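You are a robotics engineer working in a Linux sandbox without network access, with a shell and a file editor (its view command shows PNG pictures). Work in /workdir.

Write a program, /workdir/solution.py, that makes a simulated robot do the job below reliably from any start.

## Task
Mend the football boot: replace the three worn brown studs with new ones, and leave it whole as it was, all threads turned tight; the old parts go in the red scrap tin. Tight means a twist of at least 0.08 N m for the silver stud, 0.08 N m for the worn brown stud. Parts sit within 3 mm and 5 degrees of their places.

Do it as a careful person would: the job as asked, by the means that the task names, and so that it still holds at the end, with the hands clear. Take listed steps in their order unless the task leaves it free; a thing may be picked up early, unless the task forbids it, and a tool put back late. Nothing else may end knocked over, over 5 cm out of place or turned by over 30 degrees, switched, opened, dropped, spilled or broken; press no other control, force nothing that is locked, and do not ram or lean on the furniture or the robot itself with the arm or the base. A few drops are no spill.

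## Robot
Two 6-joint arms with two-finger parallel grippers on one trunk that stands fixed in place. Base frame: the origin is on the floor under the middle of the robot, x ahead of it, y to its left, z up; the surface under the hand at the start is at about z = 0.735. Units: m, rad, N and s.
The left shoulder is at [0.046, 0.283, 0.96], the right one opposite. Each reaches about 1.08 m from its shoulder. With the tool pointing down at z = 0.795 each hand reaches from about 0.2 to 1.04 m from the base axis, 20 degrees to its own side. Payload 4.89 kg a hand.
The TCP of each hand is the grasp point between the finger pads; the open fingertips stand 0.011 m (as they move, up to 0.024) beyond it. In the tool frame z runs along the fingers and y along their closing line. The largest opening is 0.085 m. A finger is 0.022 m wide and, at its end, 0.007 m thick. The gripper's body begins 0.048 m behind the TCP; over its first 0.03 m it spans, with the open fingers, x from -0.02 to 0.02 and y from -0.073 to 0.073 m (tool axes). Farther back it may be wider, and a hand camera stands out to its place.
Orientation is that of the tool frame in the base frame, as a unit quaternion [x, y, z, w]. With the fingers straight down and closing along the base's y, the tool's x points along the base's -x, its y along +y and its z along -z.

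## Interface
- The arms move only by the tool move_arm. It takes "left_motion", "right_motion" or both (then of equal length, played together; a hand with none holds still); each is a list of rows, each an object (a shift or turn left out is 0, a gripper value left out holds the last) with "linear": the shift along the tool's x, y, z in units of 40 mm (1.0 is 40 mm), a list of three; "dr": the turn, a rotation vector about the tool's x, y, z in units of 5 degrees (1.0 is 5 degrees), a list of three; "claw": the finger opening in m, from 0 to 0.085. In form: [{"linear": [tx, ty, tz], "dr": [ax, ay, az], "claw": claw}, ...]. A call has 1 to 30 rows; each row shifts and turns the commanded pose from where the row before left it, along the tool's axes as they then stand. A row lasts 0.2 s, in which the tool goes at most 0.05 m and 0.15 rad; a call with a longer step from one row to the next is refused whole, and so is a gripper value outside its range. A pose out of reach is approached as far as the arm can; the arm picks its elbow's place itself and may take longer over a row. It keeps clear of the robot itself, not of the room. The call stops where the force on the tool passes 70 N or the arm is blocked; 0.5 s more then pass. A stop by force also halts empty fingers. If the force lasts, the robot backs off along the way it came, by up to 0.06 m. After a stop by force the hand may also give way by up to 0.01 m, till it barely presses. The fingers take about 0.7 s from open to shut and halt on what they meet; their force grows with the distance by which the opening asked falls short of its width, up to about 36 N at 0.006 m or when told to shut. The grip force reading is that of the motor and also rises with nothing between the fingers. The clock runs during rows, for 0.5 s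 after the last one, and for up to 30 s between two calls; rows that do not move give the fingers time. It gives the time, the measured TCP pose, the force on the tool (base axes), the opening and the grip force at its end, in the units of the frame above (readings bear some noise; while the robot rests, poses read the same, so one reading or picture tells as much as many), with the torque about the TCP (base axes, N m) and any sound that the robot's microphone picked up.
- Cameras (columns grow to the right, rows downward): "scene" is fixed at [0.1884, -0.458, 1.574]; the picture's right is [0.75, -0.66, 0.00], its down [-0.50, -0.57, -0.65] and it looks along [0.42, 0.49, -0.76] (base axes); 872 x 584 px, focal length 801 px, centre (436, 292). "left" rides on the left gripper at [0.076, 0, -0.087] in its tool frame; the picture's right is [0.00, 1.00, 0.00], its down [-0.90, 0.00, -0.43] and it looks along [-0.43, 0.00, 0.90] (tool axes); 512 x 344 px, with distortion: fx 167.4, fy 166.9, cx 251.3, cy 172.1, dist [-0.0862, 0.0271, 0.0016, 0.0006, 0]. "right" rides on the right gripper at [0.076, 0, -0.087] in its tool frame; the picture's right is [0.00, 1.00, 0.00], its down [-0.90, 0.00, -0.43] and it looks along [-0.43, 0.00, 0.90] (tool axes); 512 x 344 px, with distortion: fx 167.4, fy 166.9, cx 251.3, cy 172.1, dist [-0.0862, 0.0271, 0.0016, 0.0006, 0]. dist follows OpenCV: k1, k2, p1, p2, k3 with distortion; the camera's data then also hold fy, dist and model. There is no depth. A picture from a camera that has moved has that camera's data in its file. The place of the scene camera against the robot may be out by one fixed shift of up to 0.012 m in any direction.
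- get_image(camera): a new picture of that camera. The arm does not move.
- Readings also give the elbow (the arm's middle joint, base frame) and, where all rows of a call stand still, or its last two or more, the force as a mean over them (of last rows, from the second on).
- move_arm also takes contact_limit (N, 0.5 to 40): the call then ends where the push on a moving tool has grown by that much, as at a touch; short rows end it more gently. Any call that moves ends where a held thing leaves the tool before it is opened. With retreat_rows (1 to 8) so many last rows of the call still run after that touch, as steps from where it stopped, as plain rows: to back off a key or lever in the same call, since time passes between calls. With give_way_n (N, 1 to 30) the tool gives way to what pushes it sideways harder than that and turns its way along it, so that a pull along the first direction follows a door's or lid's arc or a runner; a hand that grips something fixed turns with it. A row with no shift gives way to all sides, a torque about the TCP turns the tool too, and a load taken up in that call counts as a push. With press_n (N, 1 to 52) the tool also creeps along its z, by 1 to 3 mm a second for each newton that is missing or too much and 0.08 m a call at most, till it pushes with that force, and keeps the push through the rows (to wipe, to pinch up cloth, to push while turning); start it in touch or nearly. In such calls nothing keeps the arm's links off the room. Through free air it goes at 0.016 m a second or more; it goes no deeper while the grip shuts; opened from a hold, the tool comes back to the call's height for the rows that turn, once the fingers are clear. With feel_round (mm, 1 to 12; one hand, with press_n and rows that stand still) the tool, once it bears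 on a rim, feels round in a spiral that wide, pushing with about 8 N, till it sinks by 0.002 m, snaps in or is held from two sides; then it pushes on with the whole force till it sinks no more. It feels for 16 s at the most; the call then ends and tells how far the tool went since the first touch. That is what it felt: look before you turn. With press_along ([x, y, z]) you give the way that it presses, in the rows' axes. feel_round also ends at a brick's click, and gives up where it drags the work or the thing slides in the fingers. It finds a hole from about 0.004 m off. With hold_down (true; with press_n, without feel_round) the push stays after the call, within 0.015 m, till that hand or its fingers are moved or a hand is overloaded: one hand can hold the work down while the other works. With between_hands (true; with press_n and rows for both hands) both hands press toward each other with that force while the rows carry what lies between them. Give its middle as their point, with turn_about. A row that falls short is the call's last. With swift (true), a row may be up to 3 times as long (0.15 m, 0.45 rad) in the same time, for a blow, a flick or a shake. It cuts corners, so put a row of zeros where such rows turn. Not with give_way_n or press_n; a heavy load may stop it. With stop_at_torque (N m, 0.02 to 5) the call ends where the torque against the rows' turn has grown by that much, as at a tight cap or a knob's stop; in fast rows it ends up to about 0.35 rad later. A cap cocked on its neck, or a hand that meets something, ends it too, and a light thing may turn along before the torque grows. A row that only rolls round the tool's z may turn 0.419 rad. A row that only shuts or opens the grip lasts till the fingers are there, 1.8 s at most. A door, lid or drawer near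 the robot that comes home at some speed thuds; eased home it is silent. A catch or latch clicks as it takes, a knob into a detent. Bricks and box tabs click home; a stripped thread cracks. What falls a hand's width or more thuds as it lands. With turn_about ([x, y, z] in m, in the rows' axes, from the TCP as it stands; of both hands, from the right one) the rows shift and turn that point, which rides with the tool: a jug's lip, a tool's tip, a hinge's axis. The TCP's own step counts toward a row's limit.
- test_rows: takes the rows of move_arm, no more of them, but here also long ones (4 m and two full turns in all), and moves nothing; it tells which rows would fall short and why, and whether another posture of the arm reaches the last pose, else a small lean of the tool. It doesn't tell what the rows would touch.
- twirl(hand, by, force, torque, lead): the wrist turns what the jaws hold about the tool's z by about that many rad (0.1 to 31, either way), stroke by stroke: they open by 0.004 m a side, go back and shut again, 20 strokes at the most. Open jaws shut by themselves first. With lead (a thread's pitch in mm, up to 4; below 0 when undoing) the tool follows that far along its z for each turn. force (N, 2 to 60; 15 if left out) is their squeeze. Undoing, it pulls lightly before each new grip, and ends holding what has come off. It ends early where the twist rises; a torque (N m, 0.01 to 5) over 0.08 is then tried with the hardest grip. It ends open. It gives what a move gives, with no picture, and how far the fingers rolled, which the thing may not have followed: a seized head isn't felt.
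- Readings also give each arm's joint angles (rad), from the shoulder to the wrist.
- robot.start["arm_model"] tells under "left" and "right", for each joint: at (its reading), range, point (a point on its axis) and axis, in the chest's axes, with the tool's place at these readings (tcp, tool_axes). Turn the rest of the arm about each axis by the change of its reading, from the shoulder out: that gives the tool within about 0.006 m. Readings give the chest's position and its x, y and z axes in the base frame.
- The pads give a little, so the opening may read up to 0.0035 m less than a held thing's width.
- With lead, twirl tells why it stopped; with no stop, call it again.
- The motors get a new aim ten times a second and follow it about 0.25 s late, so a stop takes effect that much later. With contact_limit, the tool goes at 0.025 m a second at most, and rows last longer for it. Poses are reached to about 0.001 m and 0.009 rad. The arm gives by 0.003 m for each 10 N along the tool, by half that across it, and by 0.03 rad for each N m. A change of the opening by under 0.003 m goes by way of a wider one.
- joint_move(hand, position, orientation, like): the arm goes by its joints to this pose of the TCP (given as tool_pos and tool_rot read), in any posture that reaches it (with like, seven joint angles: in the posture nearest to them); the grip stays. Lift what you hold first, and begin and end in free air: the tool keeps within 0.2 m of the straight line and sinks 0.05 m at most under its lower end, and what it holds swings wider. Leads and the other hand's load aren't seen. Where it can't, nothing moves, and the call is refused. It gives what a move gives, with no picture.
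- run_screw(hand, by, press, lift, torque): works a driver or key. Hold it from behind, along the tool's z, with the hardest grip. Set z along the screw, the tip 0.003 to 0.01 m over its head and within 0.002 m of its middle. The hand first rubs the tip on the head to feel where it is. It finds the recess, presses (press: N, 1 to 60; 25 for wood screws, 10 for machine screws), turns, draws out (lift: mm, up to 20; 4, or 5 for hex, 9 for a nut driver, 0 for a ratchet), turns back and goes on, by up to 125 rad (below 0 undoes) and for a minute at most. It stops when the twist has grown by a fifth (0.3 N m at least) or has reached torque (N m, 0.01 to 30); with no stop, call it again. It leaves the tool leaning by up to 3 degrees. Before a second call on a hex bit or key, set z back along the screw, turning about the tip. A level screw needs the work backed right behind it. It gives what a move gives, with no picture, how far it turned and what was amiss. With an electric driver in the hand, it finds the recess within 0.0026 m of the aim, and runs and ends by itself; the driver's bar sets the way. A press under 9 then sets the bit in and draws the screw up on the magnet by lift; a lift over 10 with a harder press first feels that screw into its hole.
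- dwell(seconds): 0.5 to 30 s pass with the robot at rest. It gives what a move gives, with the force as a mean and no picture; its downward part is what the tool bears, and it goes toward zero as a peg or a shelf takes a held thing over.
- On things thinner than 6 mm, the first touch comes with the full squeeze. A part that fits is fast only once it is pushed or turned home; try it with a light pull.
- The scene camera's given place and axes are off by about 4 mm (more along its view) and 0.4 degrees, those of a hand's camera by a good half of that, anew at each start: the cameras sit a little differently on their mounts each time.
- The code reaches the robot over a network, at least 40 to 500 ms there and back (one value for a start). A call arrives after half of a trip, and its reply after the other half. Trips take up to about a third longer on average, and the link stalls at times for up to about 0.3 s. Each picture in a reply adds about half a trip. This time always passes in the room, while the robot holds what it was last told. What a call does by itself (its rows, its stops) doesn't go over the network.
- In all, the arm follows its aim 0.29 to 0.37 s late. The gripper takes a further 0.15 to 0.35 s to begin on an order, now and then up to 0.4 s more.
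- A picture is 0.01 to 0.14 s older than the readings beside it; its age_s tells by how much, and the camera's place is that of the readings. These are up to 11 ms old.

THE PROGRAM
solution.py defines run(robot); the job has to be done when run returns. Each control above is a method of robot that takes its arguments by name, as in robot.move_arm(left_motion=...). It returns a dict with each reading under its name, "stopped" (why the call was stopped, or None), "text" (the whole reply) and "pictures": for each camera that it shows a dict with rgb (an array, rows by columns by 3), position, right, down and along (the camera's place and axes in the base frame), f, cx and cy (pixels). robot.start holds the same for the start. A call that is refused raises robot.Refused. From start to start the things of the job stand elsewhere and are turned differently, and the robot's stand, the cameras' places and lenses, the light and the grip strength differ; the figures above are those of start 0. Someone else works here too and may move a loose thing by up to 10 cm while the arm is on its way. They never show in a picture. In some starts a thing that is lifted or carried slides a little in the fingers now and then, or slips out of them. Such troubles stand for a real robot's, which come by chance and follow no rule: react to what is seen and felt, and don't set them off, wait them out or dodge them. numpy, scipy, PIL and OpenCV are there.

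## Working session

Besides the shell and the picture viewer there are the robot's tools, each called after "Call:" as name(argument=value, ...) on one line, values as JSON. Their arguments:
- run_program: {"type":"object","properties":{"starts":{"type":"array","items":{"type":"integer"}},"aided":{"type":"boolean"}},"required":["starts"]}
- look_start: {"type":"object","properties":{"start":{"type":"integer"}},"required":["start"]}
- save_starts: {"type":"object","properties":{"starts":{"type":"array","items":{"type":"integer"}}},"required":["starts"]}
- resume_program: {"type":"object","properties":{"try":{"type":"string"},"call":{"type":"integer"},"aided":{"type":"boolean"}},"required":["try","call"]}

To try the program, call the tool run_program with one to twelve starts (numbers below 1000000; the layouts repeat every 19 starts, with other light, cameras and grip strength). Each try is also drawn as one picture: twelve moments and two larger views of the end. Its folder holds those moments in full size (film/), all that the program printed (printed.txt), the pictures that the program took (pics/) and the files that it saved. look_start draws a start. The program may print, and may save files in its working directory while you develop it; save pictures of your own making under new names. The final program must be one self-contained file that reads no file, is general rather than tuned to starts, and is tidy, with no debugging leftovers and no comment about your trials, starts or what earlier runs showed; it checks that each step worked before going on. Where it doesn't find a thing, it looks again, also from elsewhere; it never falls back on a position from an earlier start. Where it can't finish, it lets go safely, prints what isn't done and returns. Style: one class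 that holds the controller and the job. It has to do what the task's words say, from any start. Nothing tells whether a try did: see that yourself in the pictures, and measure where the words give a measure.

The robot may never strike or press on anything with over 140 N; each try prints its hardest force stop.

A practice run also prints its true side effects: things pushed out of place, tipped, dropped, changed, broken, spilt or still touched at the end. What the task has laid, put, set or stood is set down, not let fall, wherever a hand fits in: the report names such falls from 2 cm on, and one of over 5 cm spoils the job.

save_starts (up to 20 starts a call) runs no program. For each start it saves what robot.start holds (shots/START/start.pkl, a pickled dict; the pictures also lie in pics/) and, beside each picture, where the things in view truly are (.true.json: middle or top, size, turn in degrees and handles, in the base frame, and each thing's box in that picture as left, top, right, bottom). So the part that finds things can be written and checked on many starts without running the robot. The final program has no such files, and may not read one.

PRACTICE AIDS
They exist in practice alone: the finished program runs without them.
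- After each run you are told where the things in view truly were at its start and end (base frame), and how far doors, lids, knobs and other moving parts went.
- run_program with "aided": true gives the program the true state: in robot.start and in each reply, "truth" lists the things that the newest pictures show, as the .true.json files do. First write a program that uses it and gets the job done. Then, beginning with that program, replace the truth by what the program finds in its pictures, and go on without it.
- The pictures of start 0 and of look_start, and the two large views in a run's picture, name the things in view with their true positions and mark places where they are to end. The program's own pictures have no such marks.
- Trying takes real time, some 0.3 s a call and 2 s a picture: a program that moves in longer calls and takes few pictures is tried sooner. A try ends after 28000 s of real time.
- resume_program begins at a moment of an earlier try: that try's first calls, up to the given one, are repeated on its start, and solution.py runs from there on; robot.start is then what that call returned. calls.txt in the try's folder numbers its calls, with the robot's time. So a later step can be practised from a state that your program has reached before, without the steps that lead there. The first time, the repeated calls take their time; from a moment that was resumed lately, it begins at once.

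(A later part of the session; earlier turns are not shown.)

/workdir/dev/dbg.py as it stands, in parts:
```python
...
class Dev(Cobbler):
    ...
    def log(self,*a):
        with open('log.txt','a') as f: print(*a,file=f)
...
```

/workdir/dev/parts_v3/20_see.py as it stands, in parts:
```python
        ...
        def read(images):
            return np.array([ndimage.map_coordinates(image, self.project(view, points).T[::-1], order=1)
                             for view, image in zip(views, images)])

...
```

Call:
run_program(starts=[108,111,99,114,115,129,131,126,119,135,142,151], aided=true)

```text
start 108: the program ran to its end; ended at 1761 s after 906 calls; force stops 0; side effects: worn stud was dropped, not set down; picture: runs/021_start108/film.png
truly, at the start (base frame, m): silver stud middle [0.64, 0.219, 0.746], turned -112.0 degrees; silver stud middle [0.749, 0.048, 0.853], turned -90.0 degrees; silver stud middle [0.699, -0.074, 0.853], turned -90.0 degrees; silver stud middle [0.67, 0.094, 0.743], turned 156.0 degrees; silver stud middle [0.756, -0.13, 0.853], turned -90.0 degrees; worn brown stud middle [0.707, 0.048, 0.849], turned -90.0 degrees; worn brown stud middle [0.757, -0.074, 0.849], turned -90.0 degrees; worn brown stud middle [0.706, -0.13, 0.849], turned -90.0 degrees; scrap tin top [0.619, -0.124, 0.739], turned 134.0 degrees; stud holder middle [0.728, 0.142, 0.745], turned -90.0 degrees; red scrap tin middle [0.619, -0.124, 0.749], turned 134.0 degrees; red lace middle [0.72, 0.312, 0.745]; red lace tip middle [0.715, 0.322, 0.738], turned -91.0 degrees
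truly, at the end (base frame, m): silver stud middle [0.706, -0.13, 0.853], turned 103.0 degrees; silver stud middle [0.749, 0.048, 0.853], turned -90.0 degrees; silver stud middle [0.699, -0.074, 0.853], turned -90.0 degrees; silver stud middle [0.707, 0.048, 0.853], turned -63.0 degrees; silver stud middle [0.757, -0.074, 0.853], turned -13.0 degrees; silver stud middle [0.756, -0.13, 0.853], turned -90.0 degrees; worn brown stud middle [0.599, -0.143, 0.747], turned 47.0 degrees; worn brown stud middle [0.615, -0.128, 0.747], turned 150.0 degrees; worn brown stud middle [0.693, -0.043, 0.745], turned 51.0 degrees; scrap tin top [0.619, -0.124, 0.739], turned 134.0 degrees; red scrap tin middle [0.619, -0.124, 0.749], turned 134.0 degrees; leaflet middle [1.024, -0.131, 0.868], turned -89.0 degrees; stud holder middle [0.728, 0.142, 0.745], turned -90.0 degrees
DROP brown [  41. -155.   41.]
Looking again, since the stud slipped out of the fingers.
DROP brown [ -4. -64.  56.]
Looking again, since the stud slipped out of the fingers.
Looking again, since there is no room to take a brown stud.
Looking again, since there is no room to take a silver stud.
Looking again, since there is no room to take a brown stud.
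Not done: only 2 of the 3 worn studs were set down in the tin.

start 111: the program ran to its end; ended at 1864 s after 860 calls; force stops 0; side effects: none; picture: runs/021_start111/film.png
truly, at the start (base frame, m): silver stud middle [0.614, -0.003, 0.746], turned -155.0 degrees; silver stud middle [0.599, -0.152, 0.853], turned -90.0 degrees; silver stud middle [0.549, -0.274, 0.853], turned -90.0 degrees; silver stud middle [0.673, -0.005, 0.746], turned 129.0 degrees; silver stud middle [0.597, -0.097, 0.746], turned -4.0 degrees; silver stud middle [0.606, -0.33, 0.853], turned -90.0 degrees; worn brown stud middle [0.557, -0.152, 0.849], turned -90.0 degrees; worn brown stud middle [0.607, -0.274, 0.849], turned -90.0 degrees; worn brown stud middle [0.556, -0.33, 0.849], turned -90.0 degrees; scrap tin top [0.482, -0.322, 0.739], turned -156.0 degrees; stud holder middle [0.578, -0.058, 0.745], turned -90.0 degrees; red lace middle [0.57, 0.112, 0.745]; red lace tip middle [0.565, 0.122, 0.738], turned -91.0 degrees; red scrap tin middle [0.482, -0.322, 0.749], turned -156.0 degrees; leaflet middle [0.823, -0.268, 0.868], turned -77.0 degrees
truly, at the end (base frame, m): silver stud middle [0.607, -0.274, 0.853], turned -89.0 degrees; silver stud middle [0.599, -0.152, 0.853], turned -90.0 degrees; silver stud middle [0.549, -0.274, 0.853], turned -90.0 degrees; silver stud middle [0.556, -0.33, 0.853], turned 85.0 degrees; silver stud middle [0.557, -0.152, 0.853], turned 46.0 degrees; silver stud middle [0.606, -0.33, 0.853], turned -90.0 degrees; worn brown stud middle [0.486, -0.308, 0.746], turned 2.0 degrees; worn brown stud middle [0.469, -0.324, 0.746], turned 36.0 degrees; worn brown stud middle [0.468, -0.345, 0.747], turned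 155.0 degrees; scrap tin top [0.482, -0.322, 0.739], turned -156.0 degrees; red scrap tin middle [0.482, -0.322, 0.749], turned -156.0 degrees; leaflet middle [0.823, -0.268, 0.868], turned -77.0 degrees; stud holder middle [0.578, -0.058, 0.745], turned -90.0 degrees
DROP brown [46. 16. 58.]
Looking again, since the stud slipped out of the fingers.
DROP brown [  81. -100.  -72.]
Looking again, since the stud slipped out of the fingers.
Looking again, since the fingers did not close on a stud.
Looking again, since the fingers did not close on a stud.
Looking again, since the fingers did not close on a stud.
Looking again, since the fingers did not close on a stud.
Not done: only 2 of the 3 worn studs were set down in the tin.

start 99: the program ran to its end; ended at 1332 s after 738 calls; force stops 0; side effects: none; picture: runs/021_start99/film.png
truly, at the start (base frame, m): silver stud middle [0.594, 0.161, 0.746], turned -81.0 degrees; silver stud middle [0.699, 0.048, 0.853], turned -90.0 degrees; silver stud middle [0.649, -0.074, 0.853], turned -90.0 degrees; silver stud middle [0.789, -0.117, 0.746], turned -143.0 degrees; silver stud middle [0.772, 0.13, 0.746], turned 45.0 degrees; silver stud middle [0.706, -0.13, 0.853], turned -90.0 degrees; worn brown stud middle [0.657, 0.048, 0.849], turned -90.0 degrees; worn brown stud middle [0.707, -0.074, 0.849], turned -90.0 degrees; worn brown stud middle [0.656, -0.13, 0.849], turned -90.0 degrees; scrap tin top [0.685, -0.207, 0.739], turned 111.0 degrees; red scrap tin middle [0.685, -0.207, 0.749], turned 111.0 degrees; stud holder middle [0.678, 0.142, 0.745], turned -90.0 degrees; red lace middle [0.67, 0.312, 0.745]; red lace tip middle [0.665, 0.322, 0.738], turned -91.0 degrees; leaflet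 middle [0.935, -0.077, 0.868], turned -96.0 degrees
truly, at the end (base frame, m): silver stud middle [0.656, -0.13, 0.853], turned -90.0 degrees; silver stud middle [0.699, 0.048, 0.853], turned -90.0 degrees; silver stud middle [0.649, -0.074, 0.853], turned -90.0 degrees; silver stud middle [0.707, -0.074, 0.853], turned 168.0 degrees; silver stud middle [0.657, 0.048, 0.853], turned -122.0 degrees; silver stud middle [0.706, -0.13, 0.853], turned -90.0 degrees; worn brown stud middle [0.657, -0.226, 0.746], turned 58.0 degrees; worn brown stud middle [0.672, -0.222, 0.747], turned 123.0 degrees; worn brown stud middle [0.698, -0.202, 0.746], turned 92.0 degrees; scrap tin top [0.685, -0.207, 0.739], turned 111.0 degrees; red scrap tin middle [0.685, -0.207, 0.749], turned 111.0 degrees
DROP brown [168.  -2. -54.]
Looking again, since the stud slipped out of the fingers.
Not done: only 2 of the 3 worn studs were set down in the tin.

start 114: the program ran to its end; ended at 1639 s after 853 calls; force stops 0; side effects: none; picture: runs/021_start114/film.png
truly, at the start (base frame, m): silver stud middle [0.519, 0.054, 0.746], turned -129.0 degrees; silver stud middle [0.599, 0.048, 0.853], turned -90.0 degrees; silver stud middle [0.549, -0.074, 0.853], turned -90.0 degrees; silver stud middle [0.599, 0.106, 0.746], turned -164.0 degrees; silver stud middle [0.669, -0.163, 0.746], turned -68.0 degrees; silver stud middle [0.606, -0.13, 0.853], turned -90.0 degrees; worn brown stud middle [0.557, 0.048, 0.849], turned -90.0 degrees; worn brown stud middle [0.607, -0.074, 0.849], turned -90.0 degrees; worn brown stud middle [0.556, -0.13, 0.849], turned -90.0 degrees; scrap tin top [0.578, -0.263, 0.739], turned -90.0 degrees; stud holder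 middle [0.578, 0.142, 0.745], turned -90.0 degrees; red lace middle [0.57, 0.312, 0.745]; red scrap tin middle [0.578, -0.263, 0.749], turned -90.0 degrees; red lace tip middle [0.565, 0.322, 0.738], turned -91.0 degrees; leaflet middle [0.841, -0.08, 0.868], turned -100.0 degrees
truly, at the end (base frame, m): silver stud middle [0.607, -0.074, 0.853], turned -145.0 degrees; silver stud middle [0.599, 0.048, 0.853], turned -90.0 degrees; silver stud middle [0.549, -0.074, 0.853], turned -90.0 degrees; silver stud middle [0.556, -0.13, 0.853], turned 166.0 degrees; silver stud middle [0.557, 0.048, 0.853], turned -72.0 degrees; silver stud middle [0.606, -0.13, 0.853], turned -90.0 degrees; worn brown stud middle [0.584, -0.264, 0.747], turned 45.0 degrees; worn brown stud middle [0.552, -0.265, 0.747], turned 0.0 degrees; worn brown stud middle [0.608, -0.264, 0.746], turned -60.0 degrees; scrap tin top [0.578, -0.263, 0.739], turned -90.0 degrees; red scrap tin middle [0.578, -0.263, 0.749], turned -90.0 degrees; leaflet middle [0.841, -0.08, 0.868], turned -100.0 degrees; stud holder middle [0.578, 0.142, 0.745], turned -90.0 degrees
DROP brown [139.  79.  36.]
Looking again, since the stud slipped out of the fingers.
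DROP brown [210.  29. -73.]
Looking again, since the stud slipped out of the fingers.
Looking again, since the fingers did not close on a stud.
Looking again, since the stud slipped out of the fingers.
Not done: only 2 of the 3 worn studs were set down in the tin.

start 115: the program ran to its end; ended at 1563 s after 745 calls; force stops 0; side effects: worn stud was dropped, not set down; picture: runs/021_start115/film.png
truly, at the start (base frame, m): silver stud middle [0.489, 0.016, 0.746], turned -50.0 degrees; silver stud middle [0.649, -0.002, 0.853], turned -90.0 degrees; silver stud middle [0.599, -0.124, 0.853], turned -90.0 degrees; silver stud middle [0.656, 0.046, 0.746], turned -144.0 degrees; silver stud middle [0.55, 0.139, 0.746], turned -13.0 degrees; silver stud middle [0.656, -0.18, 0.853], turned -90.0 degrees; worn brown stud middle [0.607, -0.002, 0.849], turned -90.0 degrees; worn brown stud middle [0.657, -0.124, 0.849], turned -90.0 degrees; worn brown stud middle [0.606, -0.18, 0.849], turned -90.0 degrees; scrap tin top [0.526, -0.136, 0.739], turned -37.0 degrees; red lace middle [0.62, 0.262, 0.745]; stud holder middle [0.628, 0.092, 0.745], turned -90.0 degrees; leaflet middle [0.914, -0.149, 0.868], turned -88.0 degrees; red scrap tin middle [0.526, -0.136, 0.749], turned -37.0 degrees
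truly, at the end (base frame, m): silver stud middle [0.607, -0.002, 0.853], turned -124.0 degrees; silver stud middle [0.649, -0.002, 0.853], turned -90.0 degrees; silver stud middle [0.599, -0.124, 0.853], turned -90.0 degrees; silver stud middle [0.657, -0.124, 0.853], turned -75.0 degrees; silver stud middle [0.606, -0.18, 0.853], turned 42.0 degrees; silver stud middle [0.656, -0.18, 0.853], turned -90.0 degrees; worn brown stud middle [0.517, -0.117, 0.746], turned -11.0 degrees; worn brown stud middle [0.52, -0.144, 0.747], turned -15.0 degrees; worn brown stud middle [0.507, -0.161, 0.747], turned 60.0 degrees; scrap tin top [0.526, -0.136, 0.739], turned -37.0 degrees; red scrap tin middle [0.526, -0.136, 0.749], turned -37.0 degrees; leaflet middle [0.914, -0.149, 0.868], turned -88.0 degrees; stud holder middle [0.628, 0.092, 0.745], turned -90.0 degrees
DROP brown [   3. -148.   44.]
Looking again, since the stud slipped out of the fingers.
DROP brown [  60. -121.  -60.]
Looking again, since the stud slipped out of the fingers.
Not done: only 2 of the 3 worn studs were set down in the tin.

start 129: the program ran to its end; ended at 1549 s after 770 calls; force stops 0; side effects: none; picture: runs/021_start129/film.png
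truly, at the start (base frame, m): silver stud middle [0.585, -0.181, 0.746], turned 123.0 degrees; silver stud middle [0.699, -0.052, 0.853], turned -90.0 degrees; silver stud middle [0.649, -0.174, 0.853], turned -90.0 degrees; silver stud middle [0.775, 0.123, 0.746], turned 158.0 degrees; silver stud middle [0.757, -0.016, 0.746], turned -94.0 degrees; silver stud middle [0.706, -0.23, 0.853], turned -90.0 degrees; worn brown stud middle [0.657, -0.052, 0.849], turned -90.0 degrees; worn brown stud middle [0.707, -0.174, 0.849], turned -90.0 degrees; worn brown stud middle [0.656, -0.23, 0.849], turned -90.0 degrees; scrap tin top [0.68, -0.291, 0.739], turned -142.0 degrees; stud holder middle [0.678, 0.042, 0.745], turned -90.0 degrees; red scrap tin middle [0.68, -0.291, 0.749], turned -142.0 degrees; red lace middle [0.67, 0.213, 0.745]; red lace tip middle [0.665, 0.222, 0.738], turned -91.0 degrees
truly, at the end (base frame, m): silver stud middle [0.707, -0.174, 0.853], turned 25.0 degrees; silver stud middle [0.699, -0.052, 0.853], turned -90.0 degrees; silver stud middle [0.649, -0.174, 0.853], turned -90.0 degrees; silver stud middle [0.656, -0.23, 0.853], turned -25.0 degrees; silver stud middle [0.657, -0.052, 0.853], turned 34.0 degrees; silver stud middle [0.706, -0.23, 0.853], turned -90.0 degrees; worn brown stud middle [0.706, -0.317, 0.746], turned 65.0 degrees; worn brown stud middle [0.676, -0.301, 0.747], turned 137.0 degrees; worn brown stud middle [0.707, -0.298, 0.746], turned -78.0 degrees; scrap tin top [0.68, -0.291, 0.739], turned -142.0 degrees; red scrap tin middle [0.68, -0.291, 0.749], turned -142.0 degrees; leaflet middle [0.923, -0.113, 0.868], turned -86.0 degrees; stud holder middle [0.678, 0.042, 0.745], turned -90.0 degrees
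DROP brown [195. -79.  43.]
Looking again, since the stud slipped out of the fingers.
DROP brown [154.  -7.  13.]
Looking again, since the stud slipped out of the fingers.

start 131: the program ran to its end; ended at 1829 s after 847 calls; force stops 0; side effects: none; picture: runs/021_start131/film.png
truly, at the start (base frame, m): silver stud middle [0.742, 0.099, 0.746], turned -134.0 degrees; silver stud middle [0.799, 0.048, 0.853], turned -90.0 degrees; silver stud middle [0.749, -0.074, 0.853], turned -90.0 degrees; silver stud middle [0.883, -0.028, 0.746], turned -107.0 degrees; silver stud middle [0.654, 0.035, 0.746], turned -47.0 degrees; silver stud middle [0.806, -0.13, 0.853], turned -90.0 degrees; worn brown stud middle [0.757, 0.048, 0.849], turned -90.0 degrees; worn brown stud middle [0.807, -0.074, 0.849], turned -90.0 degrees; worn brown stud middle [0.756, -0.13, 0.849], turned -90.0 degrees; scrap tin top [0.775, -0.207, 0.739], turned 125.0 degrees; red scrap tin middle [0.775, -0.207, 0.749], turned 125.0 degrees; stud holder middle [0.778, 0.142, 0.745], turned -90.0 degrees; red lace middle [0.77, 0.312, 0.745]
truly, at the end (base frame, m): silver stud middle [0.756, -0.13, 0.853], turned -19.0 degrees; silver stud middle [0.799, 0.048, 0.853], turned -90.0 degrees; silver stud middle [0.749, -0.074, 0.853], turned -90.0 degrees; silver stud middle [0.757, 0.048, 0.853], turned -126.0 degrees; silver stud middle [0.807, -0.074, 0.853], turned -75.0 degrees; silver stud middle [0.806, -0.13, 0.853], turned -90.0 degrees; worn brown stud middle [0.75, -0.211, 0.747], turned 91.0 degrees; worn brown stud middle [0.793, -0.211, 0.747], turned 120.0 degrees; worn brown stud middle [0.738, -0.228, 0.747], turned 126.0 degrees;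 scrap tin top [0.775, -0.207, 0.739], turned 125.0 degrees; red scrap tin middle [0.775, -0.207, 0.749], turned 125.0 degrees; leaflet middle [1.039, -0.081, 0.868], turned -81.0 degrees; stud holder middle [0.778, 0.142, 0.745], turned -90.0 degrees
DROP silver [ -51. -180.   50.]
Looking again, since the stud slipped out of the fingers.
DROP silver [  24. -252.   52.]
Looking again, since the stud slipped out of the fingers.

start 126: the program ran to its end; ended at 1460 s after 738 calls; force stops 0; side effects: worn stud was dropped, not set down; picture: runs/021_start126/film.png
truly, at the start (base frame, m): silver stud middle [0.721, -0.085, 0.746], turned 131.0 degrees; silver stud middle [0.849, 0.048, 0.853], turned -90.0 degrees; silver stud middle [0.799, -0.074, 0.853], turned -90.0 degrees; silver stud middle [0.758, 0.164, 0.746], turned 85.0 degrees; silver stud middle [0.856, -0.13, 0.853], turned -90.0 degrees; worn brown stud middle [0.807, 0.048, 0.849], turned -90.0 degrees; worn brown stud middle [0.857, -0.074, 0.849], turned -90.0 degrees; worn brown stud middle [0.806, -0.13, 0.849], turned -90.0 degrees; scrap tin top [0.845, -0.209, 0.739], turned 71.0 degrees; red scrap tin middle [0.845, -0.209, 0.749], turned 71.0 degrees
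truly, at the end (base frame, m): silver stud middle [0.806, -0.13, 0.853], turned -77.0 degrees; silver stud middle [0.849, 0.048, 0.853], turned -90.0 degrees; silver stud middle [0.799, -0.074, 0.853], turned -90.0 degrees; silver stud middle [0.807, 0.048, 0.853], turned -67.0 degrees; silver stud middle [0.857, -0.074, 0.853], turned 105.0 degrees; silver stud middle [0.856, -0.13, 0.853], turned -90.0 degrees; worn brown stud middle [0.863, -0.211, 0.746], turned 46.0 degrees; worn brown stud middle [0.872, -0.47, 0.743], turned 83.0 degrees; scrap tin top [0.845, -0.209, 0.739], turned 71.0 degrees; red scrap tin middle [0.845, -0.209, 0.749], turned 71.0 degrees; leaflet middle [1.097, -0.12, 0.868], turned -94.0 degrees
DROP brown [58. 79. 55.]
Looking again, since the stud slipped out of the fingers.
DROP brown [225.  90.  48.]
Looking again, since the stud slipped out of the fingers.
Not done: only 2 of the 3 worn studs were set down in the tin.

start 119: the program ran to its end; ended at 1921 s after 951 calls; force stops 0; side effects: worn stud was dropped, not set down; worn stud was dropped, not set down; picture: runs/021_start119/film.png
truly, at the start (base frame, m): silver stud middle [0.49, 0.085, 0.743], turned -115.0 degrees; silver stud middle [0.699, -0.002, 0.853], turned -90.0 degrees; silver stud middle [0.649, -0.124, 0.853], turned -90.0 degrees; silver stud middle [0.778, -0.074, 0.746], turned 32.0 degrees; silver stud middle [0.699, 0.15, 0.743], turned -164.0 degrees; silver stud middle [0.706, -0.18, 0.853], turned -90.0 degrees; worn brown stud middle [0.657, -0.002, 0.849], turned -90.0 degrees; worn brown stud middle [0.707, -0.124, 0.849], turned -90.0 degrees; worn brown stud middle [0.656, -0.18, 0.849], turned -90.0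 degrees; scrap tin top [0.59, -0.252, 0.739], turned -106.0 degrees; stud holder middle [0.611, 0.117, 0.745], turned -98.0 degrees; red lace middle [0.67, 0.262, 0.745]; red lace tip middle [0.665, 0.272, 0.738], turned -91.0 degrees; red scrap tin middle [0.59, -0.252, 0.749], turned -106.0 degrees
truly, at the end (base frame, m): silver stud middle [0.707, -0.124, 0.853], turned 164.0 degrees; silver stud middle [0.699, -0.002, 0.853], turned -90.0 degrees; silver stud middle [0.649, -0.124, 0.853], turned -90.0 degrees; silver stud middle [0.657, -0.002, 0.853], turned -6.0 degrees; silver stud middle [0.656, -0.18, 0.853], turned 100.0 degrees; silver stud middle [0.706, -0.18, 0.853], turned -90.0 degrees; worn brown stud middle [0.649, -0.141, 0.743], turned -148.0 degrees; worn brown stud middle [0.562, -0.245, 0.747], turned 144.0 degrees; worn brown stud middle [0.589, -0.252, 0.747], turned 90.0 degrees; scrap tin top [0.59, -0.252, 0.739], turned -107.0 degrees; red scrap tin middle [0.59, -0.252, 0.749], turned -107.0 degrees; leaflet middle [0.943, -0.198, 0.868], turned -97.0 degrees; stud holder middle [0.611, 0.117, 0.745], turned -98.0 degrees
DROP brown [114. -45.  57.]
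Looking again, since the stud slipped out of the fingers.
DROP brown [ 118. -155.   41.]
Looking again, since the stud slipped out of the fingers.
Looking again, since there is no room to take a brown stud.
Looking again, since the fingers did not close on a stud.
Looking again, since the fingers did not close on a stud.
Looking again, since the fingers did not close on a stud.
Looking again, since the fingers did not close on a stud.
Looking again, since there is no room to take a brown stud.
Not done: only 2 of the 3 worn studs were set down in the tin.

start 135: the program ran to its end; ended at 1432 s after 761 calls; force stops 0; side effects: none; picture: runs/021_start135/film.png
truly, at the start (base frame, m): silver stud middle [0.488, 0.035, 0.746], turned -146.0 degrees; silver stud middle [0.599, 0.048, 0.853], turned -90.0 degrees; silver stud middle [0.549, -0.074, 0.853], turned -90.0 degrees; silver stud middle [0.688, -0.02, 0.746], turned 45.0 degrees; silver stud middle [0.692, -0.091, 0.746], turned -18.0 degrees; silver stud middle [0.606, -0.13, 0.853], turned -90.0 degrees; worn brown stud middle [0.557, 0.048, 0.849], turned -90.0 degrees; worn brown stud middle [0.607, -0.074, 0.849], turned -90.0 degrees; worn brown stud middle [0.556, -0.13, 0.849], turned -90.0 degrees; scrap tin top [0.568, -0.22, 0.739], turned -14.0 degrees; stud holder middle [0.578, 0.142, 0.745], turned -90.0 degrees; red lace middle [0.569, 0.312, 0.745]; red lace tip middle [0.565, 0.322, 0.738], turned -91.0 degrees; red scrap tin middle [0.568, -0.22, 0.749], turned -14.0 degrees; leaflet middle [0.856, -0.098, 0.868], turned -88.0 degrees
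truly, at the end (base frame, m): silver stud middle [0.557, 0.048, 0.853], turned -118.0 degrees; silver stud middle [0.599, 0.048, 0.853], turned -90.0 degrees; silver stud middle [0.549, -0.074, 0.853], turned -90.0 degrees; silver stud middle [0.556, -0.13, 0.853], turned 48.0 degrees; silver stud middle [0.607, -0.074, 0.853], turned -23.0 degrees; silver stud middle [0.606, -0.13, 0.853], turned -90.0 degrees; worn brown stud middle [0.565, -0.234, 0.747], turned -14.0 degrees; worn brown stud middle [0.571, -0.213, 0.746], turned -53.0 degrees; worn brown stud middle [0.56, -0.25, 0.747], turned 75.0 degrees; scrap tin top [0.568, -0.22, 0.739], turned -14.0 degrees; red scrap tin middle [0.568, -0.22, 0.749], turned -14.0 degrees; leaflet middle [0.856, -0.098, 0.868], turned -88.0 degrees; stud holder middle [0.578, 0.142, 0.745], turned -90.0 degrees
DROP brown [-15. -54.  61.]
Looking again, since the stud slipped out of the fingers.
DROP brown [ 86. -36.  41.]
Looking again, since the stud slipped out of the fingers.

start 142: the program ran to its end; ended at 3254 s after 1864 calls; force stops 0; side effects: none; picture: runs/021_start142/film.png
truly, at the start (base frame, m): silver stud middle [0.478, -0.085, 0.746], turned -36.0 degrees; silver stud middle [0.599, 0.048, 0.853], turned -90.0 degrees; silver stud middle [0.549, -0.074, 0.853], turned -90.0 degrees; silver stud middle [0.503, 0.178, 0.746], turned -162.0 degrees; silver stud middle [0.66, 0.041, 0.746], turned -53.0 degrees; silver stud middle [0.606, -0.13, 0.853], turned -90.0 degrees; worn brown stud middle [0.557, 0.048, 0.849], turned -90.0 degrees; worn brown stud middle [0.607, -0.074, 0.849], turned -90.0 degrees; worn brown stud middle [0.556, -0.13, 0.849], turned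 -90.0 degrees; scrap tin top [0.578, -0.263, 0.739], turned -90.0 degrees; red scrap tin middle [0.578, -0.263, 0.749], turned -90.0 degrees; stud holder middle [0.578, 0.142, 0.745], turned -90.0 degrees; leaflet middle [0.833, -0.099, 0.868], turned -104.0 degrees; red lace middle [0.57, 0.312, 0.745]; red lace tip middle [0.565, 0.322, 0.738], turned -91.0 degrees
truly, at the end (base frame, m): silver stud middle [0.557, 0.048, 0.858], turned 109.0 degrees; silver stud middle [0.599, 0.048, 0.853], turned -90.0 degrees; silver stud middle [0.549, -0.074, 0.853], turned -90.0 degrees; silver stud middle [0.556, -0.13, 0.853], turned -134.0 degrees; silver stud middle [0.607, -0.074, 0.853], turned 110.0 degrees; silver stud middle [0.606, -0.13, 0.853], turned -90.0 degrees; worn brown stud middle [0.583, -0.262, 0.747], turned 45.0 degrees; worn brown stud middle [0.584, -0.263, 0.763], turned 105.0 degrees; worn brown stud middle [0.553, -0.261, 0.747], turned 0.0 degrees; scrap tin top [0.578, -0.263, 0.739], turned -90.0 degrees; stud holder middle [0.578, 0.142, 0.745], turned -90.0 degrees; leaflet middle [0.833, -0.099, 0.868], turned -104.0 degrees; red lace middle [0.57, 0.312, 0.745]; red lace tip middle [0.565, 0.322, 0.738], turned -91.0 degrees; red scrap tin middle [0.578, -0.263, 0.749], turned -90.0 degrees
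DROP brown [213.   4. -76.]
Looking again, since the stud slipped out of the fingers.
DROP silver [-97. -20.  19.]
Looking again, since the stud slipped out of the fingers.
Looking again, since the stud slipped out of the fingers.
Looking again, since the stud slipped out of the fingers.
Looking again, since the stud slipped out of the fingers.
Looking again, since the stud slipped out of the fingers.
Looking again, since the stud slipped out of the fingers.
Looking again, since the stud slipped out of the fingers.
Looking again, since the stud slipped out of the fingers.
Looking again, since the stud slipped out of the fingers.
Looking again, since the stud slipped out of the fingers.
Looking again, since the stud slipped out of the fingers.
Looking again, since the stud slipped out of the fingers.
Looking again, since the stud slipped out of the fingers.
Looking again, since the stud slipped out of the fingers.
Looking again, since the stud slipped out of the fingers.
Looking again, since the stud slipped out of the fingers.
Looking again, since the stud slipped out of the fingers.
Looking again, since the stud slipped out of the fingers.
Looking again, since the stud slipped out of the fingers.
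Looking again, since the stud slipped out of the fingers.
Looking again, since the stud slipped out of the fingers.
Looking again, since the stud slipped out of the fingers.
Looking again, since the stud slipped out of the fingers.
Looking again, since the stud slipped out of the fingers.
Not done: only 5 of the 6 sockets are known to hold a tight silver stud.
Not done: only 2 of the 3 worn studs were set down in the tin.

start 151: the program ran to its end; ended at 1284 s after 676 calls; force stops 0; side effects: worn stud was dropped, not set down; picture: runs/021_start151/film.png
truly, at the start (base frame, m): silver stud middle [0.73, -0.044, 0.746], turned -44.0 degrees; silver stud middle [0.649, -0.002, 0.853], turned -90.0 degrees; silver stud middle [0.599, -0.124, 0.853], turned -90.0 degrees; silver stud middle [0.749, -0.132, 0.746], turned -89.0 degrees; silver stud middle [0.618, 0.146, 0.746], turned -131.0 degrees; silver stud middle [0.656, -0.18, 0.853], turned -90.0 degrees; worn brown stud middle [0.607, -0.002, 0.849], turned -90.0 degrees; worn brown stud middle [0.657, -0.124, 0.849], turned -90.0 degrees; worn brown stud middle [0.606, -0.18, 0.849], turned -90.0 degrees; scrap tin top [0.651, -0.254, 0.739], turned 95.0 degrees; red lace middle [0.62, 0.262, 0.745]; red lace tip middle [0.615, 0.272, 0.738], turned -91.0 degrees; stud holder middle [0.628, 0.092, 0.745], turned -90.0 degrees; red scrap tin middle [0.651, -0.254, 0.749], turned 95.0 degrees; leaflet middle [0.893, -0.275, 0.868], turned -88.0 degrees
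truly, at the end (base frame, m): silver stud middle [0.657, -0.124, 0.853], turned 105.0 degrees; silver stud middle [0.649, -0.002, 0.853], turned -90.0 degrees; silver stud middle [0.599, -0.124, 0.853], turned -90.0 degrees; silver stud middle [0.607, -0.002, 0.853], turned -123.0 degrees; silver stud middle [0.606, -0.18, 0.853], turned -80.0 degrees; silver stud middle [0.656, -0.18, 0.853], turned -90.0 degrees; worn brown stud middle [0.655, -0.263, 0.747], turned 128.0 degrees; worn brown stud middle [0.673, -0.26, 0.747], turned 95.0 degrees; worn brown stud middle [0.621, -0.247, 0.747], turned -12.0 degrees; scrap tin top [0.651, -0.254, 0.739], turned 95.0 degrees; red scrap tin middle [0.651, -0.254, 0.749], turned 95.0 degrees; leaflet middle [0.893, -0.275, 0.868], turned -88.0 degrees; stud holder middle [0.628, 0.092, 0.745], turned -90.0 degrees
DROP brown [160.  34.  27.]
Looking again, since the stud slipped out of the fingers.
Not done: only 2 of the 3 worn studs were set down in the tin.
```

```bash
cd /workdir; grep -n "" runs/021_start142/log.txt | awk -F: '$1>480' | grep -n -m3 "gap 0.000" | cut -c1-200; python3 - <<'E'
L=open('runs/021_start142/log.txt').read().split('\n')
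i=[k for k,l in enumerate(L) if 'start_thread' in l and 'gap 0.02' in l and 'lower' in l]
print(i); i=i[0]
for l in L[i-1:i+62]:
    if 'PIC' not in l and 'views_from' not in l: print(l[:250])
E
```

```text
140:620:1120 travel<views_from<circle_boot<survey 4 [0.5793 0.0206 0.9289] e [ 1.   0.1 -0.6] lean 0.2 q 2.35 gap 0.0003 F [0.0, 0.6, -0.2] Mz 0.01   
142:622:1123 travel<views_from<circle_boot<survey 12 [0.5779 0.0207 0.9299] e [-0.4  0.2  0.4] lean 0.0 q 0.80 gap 0.0003 F [-0.8, 0.5, -0.7] Mz 0.0   
144:624:1126 travel<views_from<circle_boot<survey 11 [ 0.5774 -0.0995  0.9284] e [-1.  -0.  -1.1] lean 0.2 q -0.80 gap 0.0003 F [-0.5, -0.5, 0.2] Mz 0.01   
[416]
721 lower<approach<start_thread<work 5 [0.5586 0.0477 0.8844] e [-0.9 -0.3 -0.8] lean 0.1 q -2.62 gap 0.0161 F [0.0, 0.2, -0.2] Mz 0.0 [2.5]  Ts[0.557, 0.047, 0.867] y122 t2 f0.855
722 lower<approach<start_thread<work 1 [0.5586 0.0477 0.8844] e [-0.9 -0.3 -0.8] lean 0.1 q -2.62 gap 0.0218 F [-0.5, 0.0, 0.9] Mz 0.04   Ts[0.557, 0.048, 0.858] y123 t0 f0.846
724 lower<approach<start_thread<work 1 [0.5587 0.048  0.8852] e [-0.8 -0.  -0. ] lean 0.2 q -2.62 gap 0.0136 F [-0.7, 2.2, 2.7] Mz 0.01   Ts[0.557, 0.048, 0.858] y122 t0 f0.846
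725 lower<approach<start_thread<work 5 [0.5588 0.0481 0.8929] e [-0.7  0.1  7.7] lean 0.1 q -2.62 gap 0.0001 F [-0.1, -1.6, 2.8] Mz 0.02 [2.5] row 2: the force on the tool changed by as much as Ts[0.557, 0.048, 0.858] y122 t0 f0.846
726 grip<back_off 1 [0.5588 0.0482 0.8917] e [ 0.   0.1 -1.2] lean 0.1 q -2.62 gap 0.0268 F [-0.5, 0.4, 1.1] Mz 0.04   Ts[0.557, 0.048, 0.858] y122 t0 f0.846
728 back_off 4 [0.5578 0.049  0.9208] e [-1.   0.9 -2.1] lean 0.1 q -2.62 gap 0.0268 F [-0.5, 0.4, 0.1] Mz 0.01 [10]  
   STOCK tin (array([ 0.5788, -0.2659,  0.7352]), 90, np.float64(0.62)) [('s', [0.503, 0.18], 0.33), ('s', [0.661, 0.042], 0.35), ('s', [0.547, 0.03], 0.21)]
   MEASURE silver [63, 64, 65] [0.6603 0.0414 0.7444] t0 y29 m0.68 [([0.66, 0.041, 0.746], -53.0, 0)]
   GRASP to t0 after 0 room 6.4
762 travel<approach<pick<fetch 3 [ 0.6959 -0.0156  0.9132] e [ 4.2  3.1 -2. ] lean 19.8 q 2.57 gap 0.0 F [0.1, -0.7, -0.2] Mz -0.01   
766 travel<approach<pick<fetch 18 [0.6602 0.04   0.9148] e [-0.1 -1.4 -0.4] lean 0.3 q 0.08 gap 0.0267 F [0.8, 0.1, 0.6] Mz 0.03   
772 travel<approach<pick<fetch 9 [0.6619 0.0415 0.7946] e [1.6 0.1 0.7] lean 0.3 q 0.08 gap 0.0267 F [0.3, -0.4, -0.3] Mz -0.02 [6]  
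773 trim<lower<approach<pick 1 [0.6597 0.0408 0.7948] e [ 1.  -0.6  0.9] lean 0.3 q 0.08 gap 0.0267 F [0.5, -0.5, 0.9] Mz -0.04   
774 trim<lower<approach<pick 1 [0.6596 0.042  0.7936] e [ 0.5  0.2 -0.2] lean 0.3 q 0.08 gap 0.0267 F [-0.3, 0.7, -0.3] Mz 0.01   
774 trim<lower<approach<pick 1 [0.6596 0.0419 0.7936] e [ 0.1  0.5 -0.9] lean 0.3 q 0.08 gap 0.0267 F [-0.7, 0.4, -0.3] Mz -0.03   
776 lower<approach<pick<fetch 5 [0.6599 0.042  0.7788] e [ 0.4  0.6 -1. ] lean 0.3 q 0.08 gap 0.0267 F [0.7, 0.1, 0.2] Mz 0.0 [2.5]  Ts[0.66, 0.041, 0.746] y-53 t0 f0.735
778 lower<approach<pick<fetch 5 [0.6603 0.0412 0.7639] e [ 0.8 -0.2 -1. ] lean 0.3 q 0.08 gap 0.0267 F [1.4, 0.9, 0.4] Mz -0.02 [2.5]  Ts[0.66, 0.041, 0.746] y-53 t0 f0.735
780 grip<pick<fetch 1 [0.6603 0.0412 0.7638] e [ 0.8 -0.2 -1.1] lean 0.3 q 0.08 gap 0.0159 F [-0.9, -0.3, 0.3] Mz -0.01   Ts[0.66, 0.041, 0.747] y-36 t0 f0.736
781 pick<fetch 4 [0.6599 0.0418 0.79  ] e [0.4 0.4 0.1] lean 0.3 q 0.08 gap 0.0159 F [0.0, 0.0, -1.5] Mz 0.0   Ts[0.66, 0.042, 0.773] y-36 t0 f0.762
782 travel<approach<start_thread<work 3 [0.6564 0.0399 0.9133] e [-3.1 -1.5 -1.9] lean 0.2 q 0.08 gap 0.0159 F [0.3, -0.5, -0.3] Mz 0.02   Ts[0.656, 0.04, 0.896] y-37 t0 f0.885
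787 travel<approach<start_thread<work 19 [ 0.6072 -0.0734  0.9136] e [ 0.4  0.3 -1.6] lean 0.2 q -2.62 gap 0.0159 F [-0.1, 0.1, 0.7] Mz -0.02   Ts[0.607, -0.073, 0.896] y111 t0 f0.885
788 travel<approach<start_thread<work 1 [ 0.6063 -0.0731  0.9123] e [-0.5  0.6 -1.9] lean 0.2 q -2.62 gap 0.0159 F [-0.9, -0.6, -0.3] Mz 0.01 [6]  Ts[0.606, -0.073, 0.895] y111 t0 f0.884
789 trim<lower<approach<start_thread 1 [ 0.6074 -0.0736  0.9124] e [ 0.1  0.8 -1.8] lean 0.2 q -2.62 gap 0.0159 F [-0.2, -0.5, -0.4] Mz -0.01   Ts[0.607, -0.073, 0.895] y111 t0 f0.884
790 lower<approach<start_thread<work 5 [ 0.6072 -0.0746  0.9   ] e [-0.1 -0.2 -1. ] lean 0.3 q -2.62 gap 0.0159 F [0.3, 0.3, -0.9] Mz -0.02 [2.5]  Ts[0.607, -0.074, 0.883] y111 t0 f0.872
792 trim<lower<approach<start_thread 1 [ 0.6074 -0.0731  0.9002] e [ 0.5  0.4 -0.8] lean 0.2 q -2.62 gap 0.0159 F [-0.7, 0.3, -0.3] Mz -0.01   Ts[0.607, -0.073, 0.883] y111 t0 f0.872
792 trim<lower<approach<start_thread 1 [ 0.6074 -0.0732  0.9002] e [ 1.   0.8 -0.7] lean 0.2 q -2.62 gap 0.0159 F [-0.3, 0.7, -0.6] Mz -0.01   Ts[0.607, -0.073, 0.883] y111 t0 f0.872
793 trim<lower<approach<start_thread 1 [ 0.6063 -0.0732  0.9   ] e [ 0.3  1.2 -0.7] lean 0.2 q -2.62 gap 0.0159 F [0.7, 0.1, -0.2] Mz 0.01   Ts[0.606, -0.073, 0.883] y111 t0 f0.872
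795 lower<approach<start_thread<work 6 [ 0.6067 -0.0735  0.8835] e [ 0.7  0.9 -1.4] lean 0.3 q -2.62 gap 0.0159 F [-0.3, 1.1, -0.3] Mz 0.01 [2.5]  Ts[0.607, -0.073, 0.866] y111 t0 f0.855
796 trim<start_thread<work 1 [ 0.6076 -0.0746  0.8845] e [ 1.5  0.  -1.1] lean 0.2 q -2.62 gap 0.0159 F [-1.0, 0.5, -0.3] Mz -0.03   Ts[0.608, -0.075, 0.867] y110 t0 f0.856
797 trim<start_thread<work 1 [ 0.6066 -0.0734  0.8845] e [ 1.1  0.6 -0.9] lean 0.2 q -2.62 gap 0.0159 F [0.3, 0.0, 0.2] Mz -0.04   Ts[0.607, -0.073, 0.867] y110 t0 f0.856
799 lower<start_thread<work 5 [ 0.6068 -0.074   0.875 ] e [1.3 0.  2.9] lean 0.3 q -2.62 gap 0.0159 F [0.1, 0.0, -0.4] Mz 0.03 [2.5] row 5: the force on the tool changed by as much as Ts[0.607, -0.074, 0.858] y110 t0 f0.846
804 start_thread<work 3 [ 0.6066 -0.0741  0.8748] e [ 1.1 -0.1 -0.2] lean 0.5 q -2.62 gap 0.0159 F [0.5, 1.6, 0.7] Mz 0.02 [6, 4] row 3: it sank and bears again, or is held from tw Ts[0.607, -0.074, 0.858] y110 t0 f0.846
808 start_thread<work 20 [ 0.607  -0.0738  0.8745] e [ 0.2 -0.5 -0.3] lean 0.5 q 0.00 gap 0.0159 F [-0.7, 3.1, 4.3] Mz 0.01 [4]  Ts[0.607, -0.074, 0.857] y-40 t0 f0.846
810 threaded<start_thread<work 3 [ 0.607  -0.0738  0.8746] e [ 0.   0.  -4.9] lean 0.5 q 0.00 gap 0.0159 F [0.7, 0.8, -7.9] Mz 0.05   Ts[0.607, -0.074, 0.857] y-40 t0 f0.846
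   feel mean force -8.75
812 threaded<start_thread<work 1 [ 0.6069 -0.0737  0.8746] e [-0.1  0.1  0.1] lean 0.6 q 0.01 gap 0.0159 F [0.3, -3.8, -0.4] Mz 0.01   Ts[0.607, -0.074, 0.857] y-40 t0 f0.846
814 grip<start_thread<work 1 [ 0.6061 -0.0727  0.8724] e [-0.9  1.1 -2.1] lean 0.6 q 0.01 gap 0.0267 F [-0.5, 0.0, 0.4] Mz 0.01   Ts[0.607, -0.074, 0.857] y-40 t0 f0.846
816 roll<take_hold<tighten<work 6 [ 0.6072 -0.074   0.8726] e [ 0.2 -0.2 -1.9] lean 0.6 q -2.10 gap 0.0267 F [-0.1, -0.7, 0.4] Mz 0.01   Ts[0.607, -0.074, 0.857] y-40 t0 f0.846
816 take_hold<tighten<work 1 [ 0.6058 -0.0742  0.8723] e [-1.2 -0.4 -2.2] lean 0.1 q -2.10 gap 0.0267 F [0.2, 0.4, 0.2] Mz -0.03   Ts[0.607, -0.074, 0.857] y-40 t0 f0.846
817 trim<take_hold<tighten<work 1 [ 0.6085 -0.0745  0.8776] e [ 0.4 -1.  -1.9] lean 0.1 q -2.10 gap 0.0267 F [0.6, -0.6, -0.2] Mz 0.0   Ts[0.607, -0.074, 0.857] y-40 t0 f0.846
818 trim<take_hold<tighten<work 1 [ 0.6072 -0.0742  0.8779] e [ 0.3 -1.  -1.4] lean 0.0 q -2.10 gap 0.0267 F [0.0, 0.3, -0.2] Mz 0.01   Ts[0.607, -0.074, 0.857] y-40 t0 f0.846
819 trim<take_hold<tighten<work 1 [ 0.6063 -0.074   0.8768] e [-0.4 -1.  -2.1] lean 0.0 q -2.10 gap 0.0267 F [-1.1, -0.6, 0.2] Mz -0.02   Ts[0.607, -0.074, 0.857] y-40 t0 f0.846
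820 grip<take_hold<tighten<work 1 [ 0.6062 -0.0734  0.8768] e [-0.5 -0.4 -2.1] lean 0.1 q -2.10 gap 0.016 F [-1.1, 0.0, 0.4] Mz -0.02   Ts[0.607, -0.074, 0.857] y-40 t0 f0.846
825 roll<turn<tighten<work 17 [ 0.6065 -0.0746  0.8765] e [-0.2 -1.6 -1.8] lean 0.5 q 2.77 gap 0.016 F [-0.9, -2.0, 0.3] Mz 0.0 [0.15]  Ts[0.607, -0.074, 0.857] y42 t0 f0.845
826 grip<tighten<work 1 [ 0.6065 -0.0738  0.8768] e [-0.2 -0.8 -1.5] lean 0.2 q 2.76 gap 0.0267 F [-0.2, -0.8, 0.4] Mz -0.02   Ts[0.607, -0.074, 0.857] y42 t0 f0.845
830 roll<take_hold<tighten<work 13 [ 0.6058 -0.0737  0.8775] e [-0.9 -0.7 -0.8] lean 0.4 q -2.47 gap 0.0267 F [-0.4, 1.4, -0.7] Mz 0.02   Ts[0.607, -0.074, 0.857] y42 t0 f0.845
830 take_hold<tighten<work 1 [ 0.6057 -0.0737  0.8775] e [-1.  -0.7 -0.8] lean 0.4 q -2.47 gap 0.0267 F [-0.1, -0.1, -0.3] Mz 0.0   Ts[0.607, -0.074, 0.857] y42 t0 f0.845
831 trim<take_hold<tighten<work 1 [ 0.607  -0.0736  0.8755] e [-1.  -0.2 -2. ] lean 0.4 q -2.47 gap 0.0267 F [0.4, -1.0, 0.1] Mz -0.02   Ts[0.607, -0.074, 0.857] y42 t0 f0.845
```

```bash
cd /workdir; for s in 126 111 119 108; do echo == $s; grep -E "MEASURE brown|STOCK" runs/021_start$s/log.txt | sed -e 's/STOCK tin (array([^)]*), [0-9]*, np.float64([0-9.]*))//' | cut -c1-240 | tail -n +2 | head -14; done
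```

```text
== 126
    [('s', [0.719, -0.084], 0.43), ('s', [0.757, 0.164], 0.44), ('b', [0.767, -0.265], 0.13), ('s', [0.907, -0.067], 0.49), ('b', [0.913, -0.121], 0.38), ('s', [1.006, 0.045], 0.14), ('s', [0.798, 0.032], 0.19)]
   MEASURE brown [20, 21, 22] [ 0.9123 -0.1204  0.7431] t90 y315 m0.91 [([0.911, -0.119, 0.743], -135.0, 90)]
    [('s', [0.721, -0.084], 0.44), ('s', [0.757, 0.165], 0.43), ('b', [0.767, -0.265], 0.13), ('s', [0.907, -0.067], 0.46), ('s', [1.007, 0.06], 0.13), ('s', [0.796, 0.032], 0.17)]
    [('s', [0.452, -0.114], 0.13), ('s', [0.721, -0.085], 0.48), ('s', [0.757, 0.164], 0.5), ('s', [0.907, -0.067], 0.5), ('s', [1.007, 0.053], 0.13), ('s', [0.796, 0.03], 0.14)]
    [('s', [0.721, -0.084], 0.4), ('s', [0.757, 0.165], 0.5), ('s', [0.907, -0.067], 0.47), ('s', [1.069, 0.246], 0.13), ('s', [0.796, 0.032], 0.15)]
    [('s', [0.721, -0.084], 0.51), ('s', [0.757, 0.165], 0.52), ('s', [0.907, -0.066], 0.56), ('s', [0.988, -0.214], 0.15), ('s', [0.997, -0.106], 0.2)]
    [('b', [0.767, -0.265], 0.13), ('s', [0.798, 0.027], 0.13)]
   MEASURE brown [76, 77, 78] [ 0.7668 -0.271   0.7431] t90 y0 m0.36 []
== 111
    [('b', [0.518, -0.467], 0.16), ('s', [0.598, -0.096], 0.41), ('s', [0.614, -0.005], 0.36), ('s', [0.674, -0.003], 0.24), ('b', [0.593, -0.3], 0.42)]
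    [('b', [0.518, -0.467], 0.17), ('s', [0.598, -0.096], 0.42), ('s', [0.613, -0.005], 0.34), ('s', [0.673, -0.005], 0.24), ('b', [0.596, -0.308], 0.45)]
   MEASURE brown [22, 23, 24] [ 0.5958 -0.3077  0.8537] t0 y22 m0.72 [([0.606, -0.33, 0.853], -90.0, 0), ([0.595, -0.305, 0.851], 85.0, 40)]
    [('b', [0.52, -0.465], 0.19), ('s', [0.598, -0.096], 0.48), ('s', [0.614, -0.003], 0.4), ('s', [0.673, -0.006], 0.31)]
   MEASURE brown [41, 42, 43] [ 0.5166 -0.4724  0.7432] t90 y0 m0.46 []
    [('b', [0.518, -0.465], 0.17), ('s', [0.598, -0.096], 0.41), ('s', [0.614, -0.005], 0.35), ('s', [0.676, -0.003], 0.24), ('s', [0.548, -0.168], 0.14)]
   MEASURE brown [48, 49, 50] [ 0.5169 -0.4724  0.7432] t90 y0 m0.47 []
    [('b', [0.518, -0.465], 0.17), ('s', [0.598, -0.096], 0.41), ('s', [0.614, -0.005], 0.35), ('s', [0.673, -0.006], 0.24), ('s', [0.548, -0.168], 0.13)]
   MEASURE brown [55, 56, 57] [ 0.5169 -0.4724  0.7432] t90 y0 m0.45 []
    [('b', [0.518, -0.465], 0.17), ('s', [0.598, -0.098], 0.4), ('s', [0.613, -0.005], 0.34), ('s', [0.676, -0.002], 0.25), ('s', [0.548, -0.168], 0.14)]
   MEASURE brown [62, 63, 64] [ 0.5169 -0.4724  0.7432] t90 y0 m0.44 []
    [('b', [0.518, -0.467], 0.16), ('s', [0.598, -0.096], 0.4), ('s', [0.614, -0.005], 0.34), ('s', [0.676, -0.002], 0.24), ('s', [0.548, -0.168], 0.14)]
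    [('s', [0.598, -0.096], 0.42), ('s', [0.614, -0.003], 0.45), ('s', [0.673, -0.005], 0.44), ('s', [0.548, -0.168], 0.15)]
    [('b', [0.518, -0.467], 0.14), ('s', [0.598, -0.096], 0.43), ('s', [0.614, -0.005], 0.34), ('s', [0.676, -0.0], 0.31)]
== 119
    [('s', [0.49, 0.084], 0.36), ('b', [0.619, -0.318], 0.2), ('s', [0.697, 0.15], 0.44), ('s', [0.776, -0.073], 0.39), ('s', [0.646, -0.019], 0.18)]
    [('s', [0.49, 0.084], 0.36), ('b', [0.514, -0.247], 0.25), ('b', [0.619, -0.316], 0.19), ('s', [0.697, 0.149], 0.41), ('s', [0.776, -0.075], 0.38), ('s', [0.648, -0.019], 0.17)]
   MEASURE brown [21, 22, 23] [ 0.5085 -0.2495  0.743 ] t90 y225 m0.90 [([0.509, -0.25, 0.743], 158.0, 180)]
    [('s', [0.49, 0.084], 0.48), ('b', [0.641, -0.141], 0.27), ('s', [0.697, 0.15], 0.41), ('s', [0.776, -0.075], 0.45)]
   MEASURE brown [40, 41, 42] [ 0.6468 -0.1412  0.7442] t0 y7 m0.93 [([0.649, -0.141, 0.743], -148.0, 180)]
    [('s', [0.49, 0.084], 0.35), ('b', [0.617, -0.315], 0.18), ('s', [0.697, 0.149], 0.42), ('s', [0.776, -0.073], 0.39), ('s', [0.646, -0.019], 0.16)]
   MEASURE brown [47, 48, 49] [ 0.6162 -0.3188  0.743 ] t90 y352 m0.52 []
    [('s', [0.49, 0.084], 0.36), ('b', [0.619, -0.316], 0.18), ('s', [0.697, 0.15], 0.42), ('s', [0.776, -0.073], 0.38), ('s', [0.646, -0.019], 0.16)]
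   MEASURE brown [54, 55, 56] [ 0.6165 -0.3197  0.743 ] t90 y352 m0.55 []
    [('s', [0.49, 0.084], 0.36), ('b', [0.619, -0.316], 0.18), ('s', [0.697, 0.149], 0.4), ('s', [0.776, -0.075], 0.38), ('s', [0.646, -0.019], 0.18)]
   MEASURE brown [61, 62, 63] [ 0.6159 -0.3191  0.743 ] t90 y352 m0.53 []
    [('s', [0.49, 0.084], 0.35), ('b', [0.619, -0.316], 0.16), ('s', [0.697, 0.15], 0.44), ('s', [0.776, -0.073], 0.38), ('s', [0.646, -0.019], 0.16)]
   MEASURE brown [68, 69, 70] [ 0.6165 -0.3203  0.743 ] t90 y0 m0.52 []
    [('s', [0.49, 0.084], 0.36), ('b', [0.619, -0.315], 0.17), ('s', [0.697, 0.15], 0.42), ('s', [0.776, -0.073], 0.36), ('s', [0.646, -0.019], 0.17)]
== 108
    [('b', [0.588, -0.081], 0.44), ('s', [0.638, 0.223], 0.18), ('b', [0.669, -0.264], 0.13), ('s', [0.671, 0.096], 0.35), ('s', [0.84, -0.138], 0.31), ('s', [0.697, 0.031], 0.26)]
    [('b', [0.588, -0.081], 0.44), ('s', [0.638, 0.223], 0.2), ('s', [0.671, 0.096], 0.35), ('s', [0.84, -0.138], 0.33), ('s', [0.697, 0.031], 0.25)]
   MEASURE brown [21, 22, 23] [ 0.5867 -0.0844  0.7432] t90 y22 m0.86 [([0.585, -0.085, 0.743], 115.0, 90)]
    [('s', [0.639, 0.225], 0.22), ('b', [0.669, -0.264], 0.15), ('s', [0.671, 0.097], 0.4), ('s', [0.839, -0.138], 0.35), ('s', [0.697, 0.031], 0.24), ('s', [0.707, -0.153], 0.14)]
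   MEASURE brown [40, 41, 42] [ 0.6665 -0.2716  0.7432] t90 y217 m0.37 []
    [('s', [0.638, 0.222], 0.25), ('s', [0.671, 0.096], 0.36), ('s', [0.839, -0.138], 0.34), ('s', [0.697, 0.031], 0.26)]
    [('s', [0.669, 0.096], 0.35), ('b', [0.69, -0.041], 0.21), ('s', [0.84, -0.14], 0.37), ('s', [0.924, -0.101], 0.16), ('s', [0.926, -0.134], 0.14), ('s', [0.7, 0.031], 0.15)]
   MEASURE brown [67, 68, 69] [ 0.6941 -0.0421  0.7444] t0 y14 m0.98 [([0.693, -0.043, 0.745], 51.0, 149)]
    [('s', [0.638, 0.223], 0.2), ('b', [0.669, -0.264], 0.12), ('s', [0.671, 0.096], 0.33), ('s', [0.84, -0.138], 0.32), ('s', [0.697, 0.031], 0.26), ('s', [0.73, 0.073], 0.13)]
    [('s', [0.638, 0.223], 0.21), ('s', [0.698, 0.028], 0.24)]
    [('s', [0.639, 0.225], 0.22), ('b', [0.669, -0.264], 0.14), ('b', [0.689, -0.051], 0.14), ('s', [0.697, 0.028], 0.2), ('s', [0.707, -0.153], 0.12)]
   MEASURE brown [105, 106, 107] [ 0.6938 -0.0418  0.7444] t0 y7 m0.95 [([0.693, -0.043, 0.745], 51.0, 149)]
    [('s', [0.639, 0.223], 0.19), ('b', [0.669, -0.264], 0.13), ('s', [0.698, 0.028], 0.24)]
    [('b', [0.669, -0.264], 0.12), ('s', [0.698, 0.028], 0.22)]
```

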